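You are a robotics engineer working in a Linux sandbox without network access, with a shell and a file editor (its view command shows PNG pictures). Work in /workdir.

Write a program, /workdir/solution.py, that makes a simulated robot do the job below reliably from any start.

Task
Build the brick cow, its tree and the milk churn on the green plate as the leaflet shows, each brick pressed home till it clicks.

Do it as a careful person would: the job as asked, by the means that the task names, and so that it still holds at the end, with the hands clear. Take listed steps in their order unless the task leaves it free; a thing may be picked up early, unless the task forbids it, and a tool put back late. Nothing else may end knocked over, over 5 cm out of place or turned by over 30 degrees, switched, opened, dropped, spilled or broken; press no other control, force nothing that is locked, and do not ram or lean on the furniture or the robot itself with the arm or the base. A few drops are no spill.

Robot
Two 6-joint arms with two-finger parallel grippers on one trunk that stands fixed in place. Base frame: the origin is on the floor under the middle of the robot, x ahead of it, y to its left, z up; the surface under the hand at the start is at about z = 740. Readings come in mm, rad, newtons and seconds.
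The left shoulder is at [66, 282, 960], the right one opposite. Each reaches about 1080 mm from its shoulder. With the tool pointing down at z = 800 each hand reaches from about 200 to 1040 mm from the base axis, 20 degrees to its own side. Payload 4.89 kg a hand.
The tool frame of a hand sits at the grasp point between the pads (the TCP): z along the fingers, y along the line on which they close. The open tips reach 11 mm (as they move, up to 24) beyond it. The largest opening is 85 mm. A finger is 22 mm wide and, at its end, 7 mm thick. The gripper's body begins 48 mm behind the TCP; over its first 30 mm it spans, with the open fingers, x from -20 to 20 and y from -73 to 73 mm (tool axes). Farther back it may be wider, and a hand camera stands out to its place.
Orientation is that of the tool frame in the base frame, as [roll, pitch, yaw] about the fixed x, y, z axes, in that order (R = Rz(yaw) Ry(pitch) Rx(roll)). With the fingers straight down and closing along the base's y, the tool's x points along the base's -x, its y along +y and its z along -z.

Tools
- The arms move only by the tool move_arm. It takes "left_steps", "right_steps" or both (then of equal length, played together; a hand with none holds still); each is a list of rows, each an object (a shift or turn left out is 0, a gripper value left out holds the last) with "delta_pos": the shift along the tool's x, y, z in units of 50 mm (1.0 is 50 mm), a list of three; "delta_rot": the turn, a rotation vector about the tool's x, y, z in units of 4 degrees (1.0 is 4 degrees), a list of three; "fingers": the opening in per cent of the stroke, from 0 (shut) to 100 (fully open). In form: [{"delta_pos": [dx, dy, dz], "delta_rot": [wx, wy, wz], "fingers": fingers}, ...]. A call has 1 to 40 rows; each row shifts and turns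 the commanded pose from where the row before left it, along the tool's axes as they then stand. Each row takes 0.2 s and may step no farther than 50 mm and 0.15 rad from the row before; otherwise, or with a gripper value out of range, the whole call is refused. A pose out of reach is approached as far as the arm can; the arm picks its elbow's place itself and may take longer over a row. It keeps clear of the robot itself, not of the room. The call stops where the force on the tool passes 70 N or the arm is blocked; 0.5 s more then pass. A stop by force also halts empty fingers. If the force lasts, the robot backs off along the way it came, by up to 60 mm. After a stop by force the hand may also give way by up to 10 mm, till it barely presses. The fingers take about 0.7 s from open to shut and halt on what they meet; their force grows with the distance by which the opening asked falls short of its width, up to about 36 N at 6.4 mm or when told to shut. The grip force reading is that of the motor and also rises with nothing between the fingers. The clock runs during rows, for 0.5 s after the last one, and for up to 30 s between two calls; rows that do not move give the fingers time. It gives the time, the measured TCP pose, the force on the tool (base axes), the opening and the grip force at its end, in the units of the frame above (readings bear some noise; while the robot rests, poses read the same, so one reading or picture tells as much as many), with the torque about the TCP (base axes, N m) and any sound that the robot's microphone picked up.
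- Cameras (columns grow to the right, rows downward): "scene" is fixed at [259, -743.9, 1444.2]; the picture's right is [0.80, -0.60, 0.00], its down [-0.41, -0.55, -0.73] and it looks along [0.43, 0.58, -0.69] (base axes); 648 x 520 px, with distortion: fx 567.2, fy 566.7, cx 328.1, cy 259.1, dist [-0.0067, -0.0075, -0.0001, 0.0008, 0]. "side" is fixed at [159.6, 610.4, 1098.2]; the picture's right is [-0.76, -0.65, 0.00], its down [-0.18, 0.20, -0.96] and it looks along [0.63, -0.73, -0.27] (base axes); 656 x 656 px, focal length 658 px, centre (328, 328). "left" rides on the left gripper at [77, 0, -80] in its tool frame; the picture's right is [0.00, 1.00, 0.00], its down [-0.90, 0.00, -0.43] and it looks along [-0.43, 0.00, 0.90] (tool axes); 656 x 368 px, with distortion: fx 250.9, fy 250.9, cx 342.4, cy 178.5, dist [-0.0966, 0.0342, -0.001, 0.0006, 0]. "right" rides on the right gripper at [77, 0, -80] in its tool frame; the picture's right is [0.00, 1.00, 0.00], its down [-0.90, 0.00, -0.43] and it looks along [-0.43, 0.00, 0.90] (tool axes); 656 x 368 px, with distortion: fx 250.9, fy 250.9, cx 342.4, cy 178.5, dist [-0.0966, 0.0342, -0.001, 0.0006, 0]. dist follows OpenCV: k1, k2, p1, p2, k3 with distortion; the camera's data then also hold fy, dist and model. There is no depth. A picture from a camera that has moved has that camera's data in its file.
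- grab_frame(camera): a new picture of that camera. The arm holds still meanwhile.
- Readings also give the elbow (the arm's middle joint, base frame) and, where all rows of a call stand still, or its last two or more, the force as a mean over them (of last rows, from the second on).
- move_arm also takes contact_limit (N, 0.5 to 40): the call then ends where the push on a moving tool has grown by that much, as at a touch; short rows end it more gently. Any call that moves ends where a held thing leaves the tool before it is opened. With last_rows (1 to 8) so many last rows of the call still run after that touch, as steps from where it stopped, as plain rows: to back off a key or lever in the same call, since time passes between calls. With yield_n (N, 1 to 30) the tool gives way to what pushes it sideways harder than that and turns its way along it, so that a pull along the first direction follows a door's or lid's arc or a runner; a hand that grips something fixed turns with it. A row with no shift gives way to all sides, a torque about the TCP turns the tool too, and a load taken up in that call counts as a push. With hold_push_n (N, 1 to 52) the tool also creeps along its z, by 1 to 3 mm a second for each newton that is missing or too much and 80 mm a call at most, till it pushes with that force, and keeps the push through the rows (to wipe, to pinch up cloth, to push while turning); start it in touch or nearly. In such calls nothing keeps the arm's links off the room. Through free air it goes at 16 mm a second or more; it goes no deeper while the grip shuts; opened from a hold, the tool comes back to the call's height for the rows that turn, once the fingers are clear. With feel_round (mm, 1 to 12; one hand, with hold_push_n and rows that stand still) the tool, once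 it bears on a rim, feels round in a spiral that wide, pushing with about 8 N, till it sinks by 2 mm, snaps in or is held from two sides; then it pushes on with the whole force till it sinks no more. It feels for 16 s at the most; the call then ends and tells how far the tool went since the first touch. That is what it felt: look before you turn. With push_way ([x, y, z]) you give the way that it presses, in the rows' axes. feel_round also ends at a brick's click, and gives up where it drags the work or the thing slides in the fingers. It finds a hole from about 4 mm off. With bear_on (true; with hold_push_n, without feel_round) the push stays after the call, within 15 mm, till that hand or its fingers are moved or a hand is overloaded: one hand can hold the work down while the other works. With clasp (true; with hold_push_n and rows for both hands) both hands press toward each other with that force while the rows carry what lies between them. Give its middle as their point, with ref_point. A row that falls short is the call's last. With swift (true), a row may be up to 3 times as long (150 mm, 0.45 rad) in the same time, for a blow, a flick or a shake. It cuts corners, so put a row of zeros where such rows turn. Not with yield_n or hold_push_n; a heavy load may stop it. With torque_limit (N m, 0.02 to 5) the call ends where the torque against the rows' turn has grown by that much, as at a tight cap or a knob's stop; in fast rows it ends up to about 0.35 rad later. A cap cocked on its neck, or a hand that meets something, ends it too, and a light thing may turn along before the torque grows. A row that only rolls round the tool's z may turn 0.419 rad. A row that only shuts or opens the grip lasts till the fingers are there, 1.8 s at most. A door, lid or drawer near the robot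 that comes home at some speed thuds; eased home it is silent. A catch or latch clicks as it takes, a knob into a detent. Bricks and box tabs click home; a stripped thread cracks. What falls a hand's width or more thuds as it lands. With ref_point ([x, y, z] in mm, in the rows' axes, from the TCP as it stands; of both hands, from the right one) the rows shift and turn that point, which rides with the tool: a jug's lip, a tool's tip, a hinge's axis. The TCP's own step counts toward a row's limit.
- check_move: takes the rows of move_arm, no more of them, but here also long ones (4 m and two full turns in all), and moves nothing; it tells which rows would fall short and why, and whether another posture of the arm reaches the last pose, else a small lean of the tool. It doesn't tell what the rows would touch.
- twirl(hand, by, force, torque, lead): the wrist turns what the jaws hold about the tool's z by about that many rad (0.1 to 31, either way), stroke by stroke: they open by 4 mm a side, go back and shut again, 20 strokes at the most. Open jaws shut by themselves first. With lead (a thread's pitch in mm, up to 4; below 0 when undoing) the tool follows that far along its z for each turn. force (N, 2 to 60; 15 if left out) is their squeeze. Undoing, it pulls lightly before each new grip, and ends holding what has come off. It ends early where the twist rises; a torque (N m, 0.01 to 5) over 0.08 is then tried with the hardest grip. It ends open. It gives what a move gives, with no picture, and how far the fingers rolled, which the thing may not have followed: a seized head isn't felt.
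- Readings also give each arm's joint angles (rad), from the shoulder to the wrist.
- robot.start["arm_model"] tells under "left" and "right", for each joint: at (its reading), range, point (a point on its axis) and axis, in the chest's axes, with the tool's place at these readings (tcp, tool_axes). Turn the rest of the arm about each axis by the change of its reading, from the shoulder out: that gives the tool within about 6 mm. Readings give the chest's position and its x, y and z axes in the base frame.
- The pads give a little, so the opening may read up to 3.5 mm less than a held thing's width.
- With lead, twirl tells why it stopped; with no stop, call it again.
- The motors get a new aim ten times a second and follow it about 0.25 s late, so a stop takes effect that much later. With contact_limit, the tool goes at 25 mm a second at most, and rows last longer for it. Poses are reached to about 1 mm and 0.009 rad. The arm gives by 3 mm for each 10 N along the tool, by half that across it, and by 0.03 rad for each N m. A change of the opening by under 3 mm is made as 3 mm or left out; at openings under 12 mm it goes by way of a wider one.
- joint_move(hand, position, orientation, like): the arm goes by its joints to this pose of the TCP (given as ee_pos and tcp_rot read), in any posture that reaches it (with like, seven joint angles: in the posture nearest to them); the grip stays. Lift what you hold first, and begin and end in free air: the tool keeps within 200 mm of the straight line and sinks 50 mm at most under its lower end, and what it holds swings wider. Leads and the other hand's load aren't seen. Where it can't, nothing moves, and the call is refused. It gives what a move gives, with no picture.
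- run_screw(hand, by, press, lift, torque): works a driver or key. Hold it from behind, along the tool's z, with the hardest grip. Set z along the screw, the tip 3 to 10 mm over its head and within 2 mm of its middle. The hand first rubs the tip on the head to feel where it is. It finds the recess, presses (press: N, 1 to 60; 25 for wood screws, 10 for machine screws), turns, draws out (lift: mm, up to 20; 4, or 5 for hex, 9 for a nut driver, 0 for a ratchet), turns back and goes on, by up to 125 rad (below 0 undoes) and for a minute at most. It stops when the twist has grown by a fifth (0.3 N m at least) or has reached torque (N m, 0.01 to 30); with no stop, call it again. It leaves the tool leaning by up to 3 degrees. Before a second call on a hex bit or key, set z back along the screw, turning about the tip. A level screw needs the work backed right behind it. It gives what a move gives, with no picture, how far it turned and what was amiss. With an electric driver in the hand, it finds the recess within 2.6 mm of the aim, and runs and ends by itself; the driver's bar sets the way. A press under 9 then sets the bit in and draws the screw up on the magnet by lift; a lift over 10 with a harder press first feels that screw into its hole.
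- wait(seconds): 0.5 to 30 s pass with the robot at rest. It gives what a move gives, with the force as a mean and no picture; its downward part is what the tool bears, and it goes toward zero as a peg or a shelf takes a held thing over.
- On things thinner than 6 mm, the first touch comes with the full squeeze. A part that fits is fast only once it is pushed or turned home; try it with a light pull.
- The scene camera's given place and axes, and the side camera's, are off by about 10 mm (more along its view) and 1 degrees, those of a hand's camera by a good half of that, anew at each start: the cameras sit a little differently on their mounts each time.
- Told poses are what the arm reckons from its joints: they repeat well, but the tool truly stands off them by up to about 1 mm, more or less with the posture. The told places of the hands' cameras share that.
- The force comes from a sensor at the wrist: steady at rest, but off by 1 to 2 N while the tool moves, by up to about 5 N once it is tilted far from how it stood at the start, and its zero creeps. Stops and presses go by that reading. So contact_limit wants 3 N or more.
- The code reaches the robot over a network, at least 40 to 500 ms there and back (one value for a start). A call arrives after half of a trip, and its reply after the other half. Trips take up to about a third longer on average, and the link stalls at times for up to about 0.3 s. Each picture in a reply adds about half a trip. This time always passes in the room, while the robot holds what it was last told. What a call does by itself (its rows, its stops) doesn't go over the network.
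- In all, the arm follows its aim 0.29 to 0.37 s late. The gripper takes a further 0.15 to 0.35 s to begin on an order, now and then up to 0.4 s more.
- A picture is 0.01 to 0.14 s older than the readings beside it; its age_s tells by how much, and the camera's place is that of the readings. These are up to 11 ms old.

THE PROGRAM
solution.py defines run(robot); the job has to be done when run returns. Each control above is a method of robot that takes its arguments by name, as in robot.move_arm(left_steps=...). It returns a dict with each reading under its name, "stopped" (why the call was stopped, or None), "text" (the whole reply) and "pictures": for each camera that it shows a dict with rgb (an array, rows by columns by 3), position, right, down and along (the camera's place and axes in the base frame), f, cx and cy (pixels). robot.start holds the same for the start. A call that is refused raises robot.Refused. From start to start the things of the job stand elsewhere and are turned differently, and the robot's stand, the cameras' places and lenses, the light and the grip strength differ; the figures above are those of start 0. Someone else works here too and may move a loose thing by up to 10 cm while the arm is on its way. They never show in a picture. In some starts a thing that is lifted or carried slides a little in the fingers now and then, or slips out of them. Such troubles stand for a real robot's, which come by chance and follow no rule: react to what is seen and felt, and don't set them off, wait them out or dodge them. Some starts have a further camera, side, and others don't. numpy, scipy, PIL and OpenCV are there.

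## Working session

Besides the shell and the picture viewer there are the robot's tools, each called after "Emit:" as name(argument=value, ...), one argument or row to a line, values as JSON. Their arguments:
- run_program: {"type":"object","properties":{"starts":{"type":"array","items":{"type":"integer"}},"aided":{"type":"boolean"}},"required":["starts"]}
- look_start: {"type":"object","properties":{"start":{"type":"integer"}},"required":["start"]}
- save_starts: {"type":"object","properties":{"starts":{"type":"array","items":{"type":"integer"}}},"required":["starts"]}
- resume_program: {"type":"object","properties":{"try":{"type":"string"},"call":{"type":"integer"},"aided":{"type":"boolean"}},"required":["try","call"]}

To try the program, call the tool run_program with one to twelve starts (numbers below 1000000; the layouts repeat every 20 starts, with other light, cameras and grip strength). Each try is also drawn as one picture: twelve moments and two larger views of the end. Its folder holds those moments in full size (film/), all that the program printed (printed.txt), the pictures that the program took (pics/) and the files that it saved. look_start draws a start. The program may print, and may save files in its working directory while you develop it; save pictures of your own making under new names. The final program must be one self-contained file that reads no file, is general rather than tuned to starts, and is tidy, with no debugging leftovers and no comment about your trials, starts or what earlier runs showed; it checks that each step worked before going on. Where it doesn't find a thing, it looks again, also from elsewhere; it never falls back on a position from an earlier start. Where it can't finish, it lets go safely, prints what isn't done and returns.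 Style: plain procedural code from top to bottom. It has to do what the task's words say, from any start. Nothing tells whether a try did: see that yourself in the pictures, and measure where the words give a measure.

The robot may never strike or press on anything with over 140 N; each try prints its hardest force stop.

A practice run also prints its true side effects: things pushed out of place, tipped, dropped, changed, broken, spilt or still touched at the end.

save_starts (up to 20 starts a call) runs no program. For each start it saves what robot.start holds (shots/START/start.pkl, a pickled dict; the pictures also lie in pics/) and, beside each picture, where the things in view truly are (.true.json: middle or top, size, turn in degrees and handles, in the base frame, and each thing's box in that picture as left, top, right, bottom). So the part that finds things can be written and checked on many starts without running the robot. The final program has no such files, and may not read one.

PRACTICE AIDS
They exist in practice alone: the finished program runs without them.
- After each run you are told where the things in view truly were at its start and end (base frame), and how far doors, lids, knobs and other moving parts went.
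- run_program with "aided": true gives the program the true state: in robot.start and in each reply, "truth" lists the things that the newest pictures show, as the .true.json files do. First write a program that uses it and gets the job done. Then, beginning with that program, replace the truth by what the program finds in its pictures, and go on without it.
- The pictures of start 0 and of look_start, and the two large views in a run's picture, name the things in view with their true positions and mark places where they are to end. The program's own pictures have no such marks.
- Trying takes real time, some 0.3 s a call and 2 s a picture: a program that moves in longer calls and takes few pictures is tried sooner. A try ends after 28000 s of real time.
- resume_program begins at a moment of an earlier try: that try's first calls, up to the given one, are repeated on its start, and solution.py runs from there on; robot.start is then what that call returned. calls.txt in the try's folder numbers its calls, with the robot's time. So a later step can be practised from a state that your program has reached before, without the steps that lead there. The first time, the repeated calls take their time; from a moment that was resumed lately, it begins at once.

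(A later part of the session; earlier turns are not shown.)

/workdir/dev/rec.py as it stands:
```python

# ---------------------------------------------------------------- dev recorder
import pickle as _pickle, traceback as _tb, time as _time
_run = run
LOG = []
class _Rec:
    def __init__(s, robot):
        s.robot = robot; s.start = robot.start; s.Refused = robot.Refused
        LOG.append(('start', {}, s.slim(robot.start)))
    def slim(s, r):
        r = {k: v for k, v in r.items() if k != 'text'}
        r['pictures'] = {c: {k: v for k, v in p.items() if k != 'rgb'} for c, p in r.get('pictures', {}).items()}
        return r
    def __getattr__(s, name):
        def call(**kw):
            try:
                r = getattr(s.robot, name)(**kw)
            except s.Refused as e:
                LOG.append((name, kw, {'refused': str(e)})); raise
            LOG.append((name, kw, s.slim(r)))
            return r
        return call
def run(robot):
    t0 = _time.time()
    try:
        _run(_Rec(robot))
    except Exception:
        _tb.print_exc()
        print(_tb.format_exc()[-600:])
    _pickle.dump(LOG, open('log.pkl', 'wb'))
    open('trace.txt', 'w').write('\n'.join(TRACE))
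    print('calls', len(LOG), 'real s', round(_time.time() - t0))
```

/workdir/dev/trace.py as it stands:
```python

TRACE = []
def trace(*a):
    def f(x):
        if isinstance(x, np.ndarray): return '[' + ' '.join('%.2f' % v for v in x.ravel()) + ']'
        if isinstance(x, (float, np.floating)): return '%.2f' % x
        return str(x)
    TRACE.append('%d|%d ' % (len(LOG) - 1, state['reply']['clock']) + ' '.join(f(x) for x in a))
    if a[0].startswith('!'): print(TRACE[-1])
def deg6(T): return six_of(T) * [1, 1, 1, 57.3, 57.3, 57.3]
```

Emit:
run_program(
  starts=[177,169,165,168,171,173,174,176],
  aided=true,
)

```text
start 177: the program ran to its end; ended at 1387 s after 757 calls; force stops 0; side effects: none; picture: runs/032_start177/film.png
truly, at the start (base frame, mm): green base plate middle [553.0, -174.0, 745.0], turned -4.0 degrees; black two-by-two brick middle [643.0, 246.0, 752.0], turned -4.0 degrees; black two-by-two brick middle [540.0, -424.0, 752.0], turned -29.0 degrees; white two-by-two brick middle [478.0, -455.0, 752.0], turned 96.0 degrees; white two-by-two brick middle [554.0, -51.0, 752.0], turned -163.0 degrees; white two-by-six brick middle [429.0, 128.0, 752.0], turned -90.0 degrees; brown two-by-two brick middle [646.0, 90.0, 752.0], turned 152.0 degrees; white two-by-two brick middle [550.0, 10.0, 752.0], turned -149.0 degrees; brown two-by-three brick middle [473.0, 32.0, 752.0], turned -113.0 degrees; white two-by-four building plate middle [497.0, 214.0, 745.0], turned -8.0 degrees; red two-by-three brick middle [651.0, 4.0, 752.0], turned -178.0 degrees; white two-by-four brick middle [648.0, -305.0, 752.0], turned 159.0 degrees; brown two-by-four brick middle [569.0, 100.0, 752.0], turned 58.0 degrees; pink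 two-by-two sloped brick middle [599.0, -661.0, 752.0], turned 155.0 degrees; yellow round brick middle [514.0, -287.0, 752.0], turned -56.0 degrees; yellow round brick middle [707.0, -482.0, 752.0], turned 137.0 degrees
truly, at the end (base frame, mm): green base plate middle [552.0, -173.0, 745.0], turned -4.0 degrees; black two-by-two brick middle [571.0, -142.0, 758.0], turned -4.0 degrees; black two-by-two brick middle [634.0, -146.0, 758.0], turned -4.0 degrees; white two-by-two brick middle [603.0, -144.0, 816.0], turned 86.0 degrees; white two-by-two brick middle [571.0, -142.0, 777.0], turned -94.0 degrees; white two-by-six brick middle [603.0, -144.0, 797.0], turned -4.0 degrees; brown two-by-two brick middle [634.0, -146.0, 816.0], turned 176.0 degrees; white two-by-two brick middle [634.0, -146.0, 777.0], turned -94.0 degrees; brown two-by-three brick middle [563.0, -142.0, 816.0], turned 176.0 degrees; white two-by-four building plate middle [618.0, -145.0, 829.0], turned -4.0 degrees; red two-by-three brick middle [563.0, -142.0, 835.0], turned 176.0 degrees; white two-by-four brick middle [555.0, -141.0, 854.0], turned 176.0 degrees; brown two-by-four brick middle [571.0, -142.0, 873.0], turned 86.0 degrees; pink two-by-two sloped brick middle [607.0, -107.0, 758.0], turned -94.0 degrees; yellow round brick middle [514.0, -287.0, 752.0], turned -56.0 degrees; yellow round brick middle [707.0, -482.0, 752.0], turned 137.0 degrees
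pink slope/61/[0 0 0]; brown round/58/[0 0 0]; pink slope/104/[0 0 0]; pink slope/13/[0 0 0]; brown round/109/[ 0  0 -1]
The cow, the tree and the churn are built.
calls 758 real s 737

start 169: the program ran to its end; ended at 1051 s after 655 calls; force stops 0; side effects: none; picture: runs/032_start169/film.png
truly, at the start (base frame, mm): green base plate middle [600.0, -33.0, 745.0], turned -165.0 degrees; black two-by-two brick middle [658.0, 100.0, 752.0], turned -71.0 degrees; black two-by-two brick middle [758.0, -1.0, 752.0], turned -51.0 degrees; white two-by-two brick middle [562.0, -165.0, 752.0], turned -118.0 degrees; white two-by-two brick middle [820.0, 433.0, 752.0], turned -102.0 degrees; white two-by-six brick middle [835.0, -72.0, 752.0], turned 178.0 degrees; brown two-by-two brick middle [628.0, 166.0, 752.0], turned -76.0 degrees; white two-by-two brick middle [550.0, 485.0, 752.0], turned 165.0 degrees; brown two-by-three brick middle [576.0, 101.0, 752.0], turned -169.0 degrees; white two-by-four building plate middle [881.0, 139.0, 745.0], turned -29.0 degrees; red two-by-three brick middle [754.0, 134.0, 752.0], turned 47.0 degrees; white two-by-four brick middle [582.0, -264.0, 752.0], turned 101.0 degrees; brown two-by-four brick middle [733.0, 401.0, 752.0], turned 17.0 degrees; pink two-by-two sloped brick middle [691.0, -287.0, 752.0], turned -69.0 degrees; yellow round brick middle [522.0, -221.0, 752.0], turned 38.0 degrees; yellow round brick middle [532.0, -277.0, 752.0], turned -78.0 degrees
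truly, at the end (base frame, mm): green base plate middle [599.0, -33.0, 745.0], turned -165.0 degrees; black two-by-two brick middle [668.0, 18.0, 758.0], turned -75.0 degrees; black two-by-two brick middle [606.0, 2.0, 758.0], turned -75.0 degrees; white two-by-two brick middle [668.0, 18.0, 777.0], turned -75.0 degrees; white two-by-two brick middle [606.0, 2.0, 777.0], turned -75.0 degrees; white two-by-six brick middle [637.0, 10.0, 797.0], turned -165.0 degrees; brown two-by-two brick middle [668.0, 18.0, 816.0], turned -75.0 degrees; white two-by-two brick middle [637.0, 10.0, 816.0], turned -165.0 degrees; brown two-by-three brick middle [599.0, -1.0, 816.0], turned -165.0 degrees; white two-by-four building plate middle [653.0, 14.0, 829.0], turned 15.0 degrees; red two-by-three brick middle [599.0, -1.0, 835.0], turned 15.0 degrees; white two-by-four brick middle [591.0, -3.0, 854.0], turned -165.0 degrees; brown two-by-four brick middle [733.0, 401.0, 752.0], turned 17.0 degrees; pink two-by-two sloped brick middle [553.0, 119.0, 752.0], turned 37.0 degrees; yellow round brick middle [608.0, 116.0, 752.0], turned -45.0 degrees; yellow round brick middle [532.0, -277.0, 752.0], turned -78.0 degrees
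pink slope/60/[-1  0  0]; yellow round/58/[0 0 0]; noplace; pink slope/60/[0 1 0]; pink slope/59/[0 0 0]
The cow, the tree and the churn are built.
calls 656 real s 579

start 165: the program ran to its end; ended at 1161 s after 740 calls; force stops 0; side effects: none; picture: runs/032_start165/film.png
truly, at the start (base frame, mm): green base plate middle [845.0, -119.0, 745.0], turned -117.0 degrees; black two-by-two brick middle [707.0, -11.0, 752.0], turned 95.0 degrees; black two-by-two brick middle [820.0, -315.0, 752.0], turned 153.0 degrees; white two-by-two brick middle [757.0, -601.0, 752.0], turned -29.0 degrees; white two-by-two brick middle [672.0, 285.0, 752.0], turned -172.0 degrees; white two-by-six brick middle [960.0, 198.0, 752.0], turned -4.0 degrees; brown two-by-two brick middle [758.0, 78.0, 752.0], turned -80.0 degrees; white two-by-two brick middle [815.0, 126.0, 752.0], turned -14.0 degrees; brown two-by-three brick middle [817.0, 245.0, 752.0], turned 65.0 degrees; white two-by-four building plate middle [836.0, 378.0, 745.0], turned 107.0 degrees; red two-by-three brick middle [894.0, 92.0, 752.0], turned 53.0 degrees; white two-by-four brick middle [742.0, -305.0, 752.0], turned 5.0 degrees; brown two-by-four brick middle [646.0, 111.0, 752.0], turned -33.0 degrees; pink two-by-two sloped brick middle [888.0, -270.0, 752.0], turned -111.0 degrees; yellow round brick middle [674.0, -456.0, 752.0], turned -172.0 degrees; yellow round brick middle [723.0, -460.0, 752.0], turned -91.0 degrees
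truly, at the end (base frame, mm): green base plate middle [846.0, -118.0, 745.0], turned -119.0 degrees; black two-by-two brick middle [856.0, -33.0, 758.0], turned 61.0 degrees; black two-by-two brick middle [825.0, -89.0, 758.0], turned 151.0 degrees; white two-by-two brick middle [856.0, -33.0, 777.0], turned -29.0 degrees; white two-by-two brick middle [841.0, -61.0, 816.0], turned -119.0 degrees; white two-by-six brick middle [841.0, -61.0, 797.0], turned 61.0 degrees; brown two-by-two brick middle [856.0, -33.0, 816.0], turned -29.0 degrees; white two-by-two brick middle [825.0, -89.0, 777.0], turned -29.0 degrees; brown two-by-three brick middle [822.0, -96.0, 816.0], turned 61.0 degrees; white two-by-four building plate middle [849.0, -47.0, 829.0], turned -119.0 degrees; red two-by-three brick middle [822.0, -96.0, 835.0], turned 61.0 degrees; white two-by-four brick middle [818.0, -103.0, 854.0], turned 61.0 degrees; brown two-by-four brick middle [826.0, -89.0, 873.0], turned -29.0 degrees; pink two-by-two sloped brick middle [811.0, -117.0, 874.0], turned -119.0 degrees; yellow round brick middle [749.0, -46.0, 752.0], turned -156.0 degrees; yellow round brick middle [723.0, -460.0, 752.0], turned -91.0 degrees
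yellow round/59/[-1  0  0]; grey round/59/[1 0 0]; grey round/60/[-1  0  0]; noplace; brown round/94/[ 0 -1 -1]
The cow, the tree and the churn are built.
calls 741 real s 636

start 168: the program ran to its end; ended at 1105 s after 729 calls; force stops 0; side effects: none; picture: runs/032_start168/film.png
truly, at the start (base frame, mm): green base plate middle [708.0, -101.0, 745.0], turned -89.0 degrees; black two-by-two brick middle [590.0, -64.0, 752.0], turned -22.0 degrees; black two-by-two brick middle [713.0, -523.0, 752.0], turned -150.0 degrees; white two-by-two brick middle [819.0, -261.0, 752.0], turned -73.0 degrees; white two-by-two brick middle [901.0, 234.0, 752.0], turned 46.0 degrees; white two-by-six brick middle [840.0, -131.0, 752.0], turned -116.0 degrees; brown two-by-two brick middle [834.0, 16.0, 752.0], turned -17.0 degrees; white two-by-two brick middle [696.0, 253.0, 752.0], turned -92.0 degrees; brown two-by-three brick middle [613.0, 328.0, 752.0], turned -170.0 degrees; white two-by-four building plate middle [853.0, 95.0, 745.0], turned 103.0 degrees; red two-by-three brick middle [697.0, 82.0, 752.0], turned 6.0 degrees; white two-by-four brick middle [615.0, -462.0, 752.0], turned 29.0 degrees; brown two-by-four brick middle [628.0, 153.0, 752.0], turned -81.0 degrees; pink two-by-two sloped brick middle [844.0, -386.0, 752.0], turned 28.0 degrees; yellow round brick middle [727.0, -262.0, 752.0], turned -174.0 degrees; yellow round brick middle [814.0, -207.0, 752.0], turned 150.0 degrees
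truly, at the end (base frame, mm): green base plate middle [708.0, -100.0, 745.0], turned -90.0 degrees; black two-by-two brick middle [676.0, -84.0, 758.0], turned 0.0 degrees; black two-by-two brick middle [676.0, -20.0, 758.0], turned -90.0 degrees; white two-by-two brick middle [676.0, -20.0, 777.0], turned -90.0 degrees; white two-by-two brick middle [676.0, -52.0, 816.0], turned 0.0 degrees; white two-by-six brick middle [676.0, -52.0, 797.0], turned -90.0 degrees; brown two-by-two brick middle [676.0, -20.0, 816.0], turned 0.0 degrees; white two-by-two brick middle [676.0, -84.0, 777.0], turned -90.0 degrees; brown two-by-three brick middle [677.0, -92.0, 816.0], turned 90.0 degrees; white two-by-four building plate middle [676.0, -36.0, 829.0], turned 90.0 degrees; red two-by-three brick middle [677.0, -92.0, 835.0], turned -90.0 degrees; white two-by-four brick middle [677.0, -100.0, 854.0], turned 90.0 degrees; brown two-by-four brick middle [677.0, -84.0, 873.0], turned -180.0 degrees; pink two-by-two sloped brick middle [677.0, -116.0, 873.0], turned -90.0 degrees; yellow round brick middle [727.0, -262.0, 752.0], turned -174.0 degrees; yellow round brick middle [693.0, 57.0, 752.0], turned 89.0 degrees
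grey round/59/[-1 -1  0]; brown round/60/[0 0 0]; grey round/58/[0 0 0]; brown round/59/[0 1 0]; yellow round/59/[ 0 -1  0]
The cow, the tree and the churn are built.
calls 730 real s 620

start 171: the program ran to its end; ended at 1405 s after 772 calls; force stops 0; side effects: none; picture: runs/032_start171/film.png
truly, at the start (base frame, mm): green base plate middle [586.0, -73.0, 745.0], turned -87.0 degrees; black two-by-two brick middle [453.0, -99.0, 752.0], turned -77.0 degrees; black two-by-two brick middle [752.0, 23.0, 752.0], turned -99.0 degrees; white two-by-two brick middle [670.0, -301.0, 752.0], turned 119.0 degrees; white two-by-two brick middle [508.0, 126.0, 752.0], turned -102.0 degrees; white two-by-six brick middle [537.0, 248.0, 752.0], turned -81.0 degrees; brown two-by-two brick middle [551.0, 391.0, 752.0], turned 20.0 degrees; white two-by-two brick middle [488.0, 461.0, 752.0], turned -66.0 degrees; brown two-by-three brick middle [468.0, 239.0, 752.0], turned 143.0 degrees; white two-by-four building plate middle [681.0, 111.0, 745.0], turned 11.0 degrees; red two-by-three brick middle [845.0, 190.0, 752.0], turned -50.0 degrees; white two-by-four brick middle [508.0, -543.0, 752.0], turned 87.0 degrees; brown two-by-four brick middle [815.0, 282.0, 752.0], turned 173.0 degrees; pink two-by-two sloped brick middle [581.0, -352.0, 752.0], turned -74.0 degrees; yellow round brick middle [693.0, -151.0, 752.0], turned 107.0 degrees; yellow round brick middle [714.0, -402.0, 752.0], turned 31.0 degrees
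truly, at the end (base frame, mm): green base plate middle [585.0, -74.0, 745.0], turned -86.0 degrees; black two-by-two brick middle [622.0, -152.0, 758.0], turned -87.0 degrees; black two-by-two brick middle [618.0, -88.0, 758.0], turned -86.0 degrees; white two-by-two brick middle [622.0, -152.0, 777.0], turned 94.0 degrees; white two-by-two brick middle [618.0, -88.0, 777.0], turned -176.0 degrees; white two-by-six brick middle [620.0, -120.0, 797.0], turned -87.0 degrees; brown two-by-two brick middle [622.0, -152.0, 816.0], turned 3.0 degrees; white two-by-two brick middle [620.0, -120.0, 816.0], turned -177.0 degrees; brown two-by-three brick middle [618.0, -80.0, 816.0], turned 93.0 degrees; white two-by-four building plate middle [621.0, -136.0, 829.0], turned -87.0 degrees; red two-by-three brick middle [618.0, -80.0, 835.0], turned -86.0 degrees; white two-by-four brick middle [617.0, -72.0, 854.0], turned -87.0 degrees; brown two-by-four brick middle [618.0, -88.0, 873.0], turned -177.0 degrees; pink two-by-two sloped brick middle [715.0, -261.0, 752.0], turned 21.0 degrees; yellow round brick middle [714.0, -66.0, 752.0], turned 65.0 degrees; yellow round brick middle [714.0, -402.0, 752.0], turned 31.0 degrees
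yellow round/61/[0 0 0]; grey round/60/[1 0 0]; pink slope/127/[ 0  0 -1]; brown round/59/[1 0 0]; lime 2x2/60/[-1  0  0]
The cow, the tree and the churn are built.
calls 773 real s 713

start 173: the program ran to its end; ended at 1361 s after 797 calls; force stops 0; side effects: none; picture: runs/032_start173/film.png
truly, at the start (base frame, mm): green base plate middle [724.0, -218.0, 745.0], turned -7.0 degrees; black two-by-two brick middle [514.0, 86.0, 752.0], turned 32.0 degrees; black two-by-two brick middle [781.0, -106.0, 752.0], turned -148.0 degrees; white two-by-two brick middle [543.0, -370.0, 752.0], turned -45.0 degrees; white two-by-two brick middle [621.0, 198.0, 752.0], turned 24.0 degrees; white two-by-six brick middle [686.0, 11.0, 752.0], turned -138.0 degrees; brown two-by-two brick middle [557.0, -11.0, 752.0], turned 137.0 degrees; white two-by-two brick middle [623.0, 129.0, 752.0], turned -22.0 degrees; brown two-by-three brick middle [574.0, -177.0, 752.0], turned 22.0 degrees; white two-by-four building plate middle [710.0, 199.0, 745.0], turned -105.0 degrees; red two-by-three brick middle [568.0, -90.0, 752.0], turned 127.0 degrees; white two-by-four brick middle [834.0, -500.0, 752.0], turned -164.0 degrees; brown two-by-four brick middle [816.0, 164.0, 752.0], turned 53.0 degrees; pink two-by-two sloped brick middle [606.0, -650.0, 752.0], turned -87.0 degrees; yellow round brick middle [670.0, -331.0, 752.0], turned -119.0 degrees; yellow round brick middle [517.0, -248.0, 752.0], turned 63.0 degrees
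truly, at the end (base frame, mm): green base plate middle [721.0, -225.0, 745.0], turned -7.0 degrees; black two-by-two brick middle [804.0, -204.0, 758.0], turned -7.0 degrees; black two-by-two brick middle [741.0, -195.0, 758.0], turned 173.0 degrees; white two-by-two brick middle [741.0, -195.0, 777.0], turned -7.0 degrees; white two-by-two brick middle [804.0, -204.0, 777.0], turned -7.0 degrees; white two-by-six brick middle [773.0, -199.0, 797.0], turned 173.0 degrees; brown two-by-two brick middle [804.0, -203.0, 816.0], turned 83.0 degrees; white two-by-two brick middle [773.0, -199.0, 816.0], turned -97.0 degrees; brown two-by-three brick middle [733.0, -194.0, 816.0], turned -8.0 degrees; white two-by-four building plate middle [789.0, -201.0, 829.0], turned 173.0 degrees; red two-by-three brick middle [733.0, -194.0, 835.0], turned 172.0 degrees; white two-by-four brick middle [725.0, -193.0, 854.0], turned 172.0 degrees; brown two-by-four brick middle [741.0, -195.0, 873.0], turned 82.0 degrees; pink two-by-two sloped brick middle [680.0, -73.0, 752.0], turned 73.0 degrees; yellow round brick middle [744.0, -381.0, 752.0], turned -85.0 degrees; yellow round brick middle [517.0, -248.0, 752.0], turned 63.0 degrees
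brown round/60/[ 0 -1  0]; brown round/60/[0 5 0]; yellow round/154/[-1  0  0]; pink slope/62/[1 0 0]; pink slope/61/[0 0 0]
The cow, the tree and the churn are built.
calls 798 real s 716

start 174: the program ran to its end; ended at 940 s after 618 calls; force stops 0; side effects: none; picture: runs/032_start174/film.png
truly, at the start (base frame, mm): green base plate middle [545.0, -100.0, 745.0], turned -174.0 degrees; black two-by-two brick middle [671.0, 230.0, 752.0], turned 113.0 degrees; black two-by-two brick middle [513.0, 75.0, 752.0], turned 76.0 degrees; white two-by-two brick middle [551.0, -319.0, 752.0], turned 172.0 degrees; white two-by-two brick middle [519.0, 372.0, 752.0], turned 96.0 degrees; white two-by-six brick middle [678.0, 81.0, 752.0], turned 14.0 degrees; brown two-by-two brick middle [570.0, 240.0, 752.0], turned 172.0 degrees; white two-by-two brick middle [482.0, 429.0, 752.0], turned -10.0 degrees; brown two-by-three brick middle [498.0, 231.0, 752.0], turned -162.0 degrees; white two-by-four building plate middle [426.0, 89.0, 745.0], turned 15.0 degrees; red two-by-three brick middle [585.0, 66.0, 752.0], turned -59.0 degrees; white two-by-four brick middle [457.0, -281.0, 752.0], turned -153.0 degrees; brown two-by-four brick middle [739.0, 218.0, 752.0], turned 78.0 degrees; pink two-by-two sloped brick middle [464.0, -487.0, 752.0], turned 105.0 degrees; yellow round brick middle [700.0, -305.0, 752.0], turned -95.0 degrees; yellow round brick middle [524.0, -496.0, 752.0], turned -155.0 degrees
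truly, at the end (base frame, mm): green base plate middle [547.0, -100.0, 745.0], turned -175.0 degrees; black two-by-two brick middle [560.0, -67.0, 758.0], turned 95.0 degrees; black two-by-two brick middle [624.0, -61.0, 758.0], turned 5.0 degrees; white two-by-two brick middle [592.0, -64.0, 816.0], turned -175.0 degrees; white two-by-two brick middle [624.0, -61.0, 777.0], turned 95.0 degrees; white two-by-six brick middle [592.0, -64.0, 797.0], turned 5.0 degrees; brown two-by-two brick middle [624.0, -61.0, 816.0], turned -175.0 degrees; white two-by-two brick middle [560.0, -67.0, 777.0], turned 5.0 degrees; brown two-by-three brick middle [552.0, -67.0, 816.0], turned -175.0 degrees; white two-by-four building plate middle [608.0, -62.0, 829.0], turned 5.0 degrees; red two-by-three brick middle [552.0, -67.0, 835.0], turned -175.0 degrees; white two-by-four brick middle [544.0, -68.0, 854.0], turned -175.0 degrees; brown two-by-four brick middle [560.0, -66.0, 873.0], turned -85.0 degrees; pink two-by-two sloped brick middle [528.0, -69.0, 873.0], turned -175.0 degrees; yellow round brick middle [700.0, -305.0, 752.0], turned -95.0 degrees; yellow round brick middle [524.0, -496.0, 752.0], turned -155.0 degrees
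grey round/61/[ 0  1 -1]; brown round/60/[-1  0  0]; noplace; noplace; brown round/60/[0 0 0]
The cow, the tree and the churn are built.
calls 619 real s 589

start 176: the program ran to its end; ended at 1259 s after 732 calls; force stops 0; side effects: none; picture: runs/032_start176/film.png
truly, at the start (base frame, mm): green base plate middle [644.0, -161.0, 745.0], turned -89.0 degrees; black two-by-two brick middle [774.0, 269.0, 752.0], turned 8.0 degrees; black two-by-two brick middle [679.0, -22.0, 752.0], turned 180.0 degrees; white two-by-two brick middle [644.0, -350.0, 752.0], turned 175.0 degrees; white two-by-two brick middle [712.0, 250.0, 752.0], turned 166.0 degrees; white two-by-six brick middle [721.0, 150.0, 752.0], turned 18.0 degrees; brown two-by-two brick middle [580.0, 56.0, 752.0], turned -146.0 degrees; white two-by-two brick middle [762.0, -87.0, 752.0], turned 28.0 degrees; brown two-by-three brick middle [665.0, 38.0, 752.0], turned -173.0 degrees; white two-by-four building plate middle [529.0, 258.0, 745.0], turned -116.0 degrees; red two-by-three brick middle [758.0, -171.0, 752.0], turned 143.0 degrees; white two-by-four brick middle [576.0, -305.0, 752.0], turned -168.0 degrees; brown two-by-four brick middle [847.0, 306.0, 752.0], turned 175.0 degrees; pink two-by-two sloped brick middle [783.0, -293.0, 752.0], turned -2.0 degrees; yellow round brick middle [836.0, -346.0, 752.0], turned 50.0 degrees; yellow round brick middle [524.0, -14.0, 752.0], turned 171.0 degrees
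truly, at the end (base frame, mm): green base plate middle [643.0, -163.0, 745.0], turned -89.0 degrees; black two-by-two brick middle [610.0, -147.0, 758.0], turned 2.0 degrees; black two-by-two brick middle [609.0, -83.0, 758.0], turned -179.0 degrees; white two-by-two brick middle [609.0, -83.0, 777.0], turned -179.0 degrees; white two-by-two brick middle [610.0, -115.0, 816.0], turned 92.0 degrees; white two-by-six brick middle [610.0, -115.0, 797.0], turned -88.0 degrees; brown two-by-two brick middle [609.0, -83.0, 816.0], turned -178.0 degrees; white two-by-two brick middle [611.0, -147.0, 777.0], turned 1.0 degrees; brown two-by-three brick middle [611.0, -155.0, 816.0], turned 92.0 degrees; white two-by-four building plate middle [610.0, -99.0, 829.0], turned -89.0 degrees; red two-by-three brick middle [611.0, -155.0, 835.0], turned -88.0 degrees; white two-by-four brick middle [612.0, -163.0, 854.0], turned -88.0 degrees; brown two-by-four brick middle [611.0, -147.0, 874.0], turned -178.0 degrees; pink two-by-two sloped brick middle [574.0, -147.0, 759.0], turned 2.0 degrees; yellow round brick middle [666.0, 11.0, 752.0], turned -2.0 degrees; yellow round brick middle [524.0, -14.0, 752.0], turned 171.0 degrees
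fell; pink slope/59/[0 1 0]; pink slope/24/[0 0 0]; yellow round/60/[ 0 -1  0]; noplace
The cow, the tree and the churn are built.
calls 733 real s 646
```

```bash
cd /workdir && for s in 177 176; do echo == $s; grep -n "DROP\|RESULT\|reply\|stock\|voted\|lying\|standing\|righting\|pinched" runs/032_start$s/trace.txt | cut -d: -f2- | awk -F'|' '$1>470' | grep -v touch | cut -c1-150 | head -42; done; sed -n '/^def take_stock/,/^def /p;/^def still_there/,/^def /p' src/3_see.py
```

```text
== 177
493|902 stock 1 8 of 8 []
493|902 *RESULT brown round missing [] calls 58 plate moved [0.00 -0.00 -0.22]
503|929 *DROP 2 pink slope (-59.049405447731814, np.float64(-69.26743313567975))
517|949 stock 1 7 of 8 ['pink slope']
517|949 *voted pink slope [618.00 -86.00 744.01] 4.06
529|976 *lying pink slope [610.00 -86.00 744.01] 6.95 misfit 2.97 centre [609.79 -83.40 755.42] up [-0.14 0.99 -0.06] x [-0.04 0.05 1.00]
529|976 righting slack 1.20 back 4
529|976 *righting right width 31.80 approach [0.12 -0.70 -0.71] release [-0.57 0.42 -0.71] up [-0.05 0.03 1.00] at [589.51 -2.33 740.92]
533|992 reply None stopped in row 11 (right hand): the force on the tool changed by as much as
561|1029 stock 0 7 of 8 ['pink slope']
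561|1029 *voted pink slope [616.00 -86.00 744.01] 4.92
573|1053 *lying pink slope [612.00 -82.00 752.01] 8.59 misfit 3.64 centre [609.28 -82.80 756.95] up [-0.09 0.99 -0.03] x [-0.03 0.03 1.00]
573|1053 righting slack 1.20 back 6
573|1053 *righting right width 31.80 approach [0.08 -0.70 -0.71] release [-0.55 0.44 -0.71] up [-0.03 0.02 1.00] at [588.55 -0.83 740.56]
577|1069 reply None stopped in row 11 (right hand): the force on the tool changed by as much as
578|1071 pinched 32.00
581|1083 reply None stopped in row 12 (right hand): the force on the tool changed by as much as
609|1123 stock 2 8 of 8 []
609|1123 *RESULT pink slope missing [] calls 104 plate moved [0.00 0.00 0.12]
619|1148 *DROP 3 pink slope (-53.79284595838787, np.float64(-69.64147942692816))
634|1169 stock 1 8 of 8 []
634|1169 *RESULT pink slope missing [] calls 13 plate moved [0.00 0.00 -0.00]
644|1193 *DROP 4 brown round (-38.80429401721314, np.float64(5.248624971598716))
658|1214 stock 0 6 of 8 ['pink slope', 'brown round']
658|1214 *voted pink slope [612.00 -98.00 744.01] 0.84
658|1214 *voted brown round [594.00 -174.00 760.01] 3.44
670|1239 *lying brown round [590.00 -174.00 764.01] 6.93 misfit 3.33 centre [590.94 -171.42 763.78] up [-0.03 -0.12 0.99] x [0.99 -0.11 0.02]
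670|1239 righting slack 1.20 back 10
670|1239 *righting right width 32.34 approach [0.00 0.50 -0.87] release [0.00 0.50 -0.87] up [-0.03 -0.12 0.99] at [600.29 -316.25 741.91]
674|1254 pinched 31.70
677|1265 reply None stopped in row 13 (right hand): the force on the tool changed by as much as
704|1303 stock 1 7 of 8 ['pink slope']
704|1303 *voted pink slope [916.00 190.00 744.01] 0.22
755|1377 stock 1 8 of 8 []
755|1377 *RESULT brown round missing [] calls 109 plate moved [0.00 0.00 -0.51]
== 176
471|791 reply click None
483|815 reply None stopped in row 10 (right hand): the held thing left the tool; the commanded
497|832 stock 0 7 of 8 ['pink slope']
497|832 *voted pink slope [684.60 -284.48 751.62] 3.81
509|855 *lying pink slope [688.60 -280.48 755.62] 8.53 misfit 3.42 centre [685.58 -279.16 755.65] up [-0.69 0.72 -0.04] x [-0.03 0.02 1.00]
509|855 righting slack 1.20 back 8
509|855 *righting right width 31.80 approach [0.18 -0.18 -0.97] release [-0.49 0.51 -0.71] up [-0.37 0.38 0.85] at [692.94 -342.65 748.08]
514|874 pinched 31.60
517|882 reply None stopped in row 13 (right hand): the force on the tool changed by as much as
544|918 stock 1 8 of 8 []
553|937 *DROP 1 pink slope (34.754991283232485, -38.85520254914849)
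567|955 stock 1 7 of 8 ['pink slope']
567|955 *voted pink slope [612.00 -194.00 743.62] 5.00
579|979 *standing pink slope pink slope [606.00 -196.00]
579|979 righting slack 1.20 back 4
579|979 *righting right width 31.80 approach [0.27 0.42 -0.87] release [0.27 0.42 -0.87] up [0.00 0.00 1.00] at [605.22 -341.86 739.62]
584|994 pinched 31.60
587|1005 reply None stopped in row 13 (right hand): the force on the tool changed by as much as
614|1039 stock 0 8 of 8 []
614|1039 *RESULT pink slope missing [] calls 59 plate moved [0.03 1.00 0.08]
623|1060 *DROP 2 pink slope (-19.46559117647709, np.float64(-69.70034241325914))
637|1077 stock 1 7 of 8 ['lime 2x2']
637|1077 *voted lime 2x2 [788.00 -442.00 743.62] 2.90
649|1102 *standing lime 2x2 lime 2x2 [785.00 -431.00]
649|1102 *RESULT pink slope missing [] calls 24 plate moved [0.00 0.00 -0.00]
658|1123 *DROP 3 yellow round (-58.61502235875287, np.float64(-0.861249131274743))
672|1141 stock 1 7 of 8 ['yellow round']
672|1141 *voted yellow round [645.00 -98.00 755.62] 1.14
684|1164 *lying yellow round [645.00 -98.00 755.62] 3.05 misfit 0.19 centre [645.18 -99.07 757.81] up [0.79 0.62 -0.01] x [-0.62 0.79 -0.01]
684|1164 righting slack 1.20 back 10
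684|1164 *righting left width 15.63 approach [-0.56 -0.44 -0.71] release [0.70 -0.09 -0.71] up [0.01 -0.00 1.00] at [658.20 7.54 739.71]
689|1180 pinched 16.00
692|1192 reply None stopped in row 13 (left hand): the force on the tool changed by as much as 
720|1227 stock 1 8 of 8 []
720|1227 *RESULT yellow round missing [] calls 60 plate moved [-0.03 -1.00 -0.23]
729|1252 reply None stopped in row 13 (right hand): the force on the tool changed by as much as
def still_there(views, part):
    yaws = heading(part['pose']) + np.array([-0.04, 0, 0.04])
    return scan(views, part['kind'], square_round(part['pose'][:2, 3], 2), part['pose'][2, 3], yaws)[1] > 0.45


def take_stock(views):
def take_stock(views):
    """Renews the list of parts that stand upright on the table in the area that the views show well."""
    views = [masked(view, built_parts()) for view in views]
    colours = colour_map(views)
    shown = cv2.erode(cv2.morphologyEx(np.uint8(colours >= 0), cv2.MORPH_CLOSE, np.ones((61, 61))), np.ones((35, 35))) > 0
    state['loose'] = [part for part in state['loose'] if not shown[cell_of(part['pose'][:2, 3])] or still_there(views, part)]
    found = []
    for index, colour in list(enumerate(TINTS))[1:-1]:
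        mask = np.uint8((colours == index) & (GRID_X[:, None] < state['foot']))
        for cells in patches(cv2.morphologyEx(mask, cv2.MORPH_OPEN, np.ones((4, 4))), 120):
            if len(cells) < 2500 and shown[cell_of(cells.mean(0))]:
                found += readings_of(views, colour, cells)
    wanted = missing()
    merits = np.array([[one.get(kind, (0,))[0] for kind in wanted] for one in found]).reshape(len(found), len(wanted))
    for row, column in zip(*linear_sum_assignment(merits, maximize=True)):
        if merits[row, column] > 0 and has_room(wanted[column], found[row][wanted[column]][1]):
            state['loose'].append({'kind': wanted[column], 'pose': found[row][wanted[column]][1]})
    trace('stock', len(found), len(state['loose']), 'of', 20 - len(state['built']), missing())  # DEV
```

```bash
cd /workdir; ls; wc -l src/*.py; cat build.sh; cp -r src dev/src_032
```

```text
__pycache__
build.sh
dev
pics
runs
shots
solution.py
src
start0
  240 src/1_head.py
  140 src/2_arm.py
  354 src/3_see.py
  121 src/4_survey.py
  185 src/5_plan.py
  337 src/6_act.py
  312 src/7_fallen.py
   82 src/8_main.py
 1771 total
#!/bin/bash
cd /workdir
if [ "$1" = final ]; then cat src/[1-9]_*.py | grep -v '# DEV$' > solution.py
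else (cat src/[1-9]_*.py dev/trace.py dev/rec.py; [ -n "$2" ] && cat "$2") > solution.py; fi
python3 -m py_compile solution.py && wc -l solution.py
```

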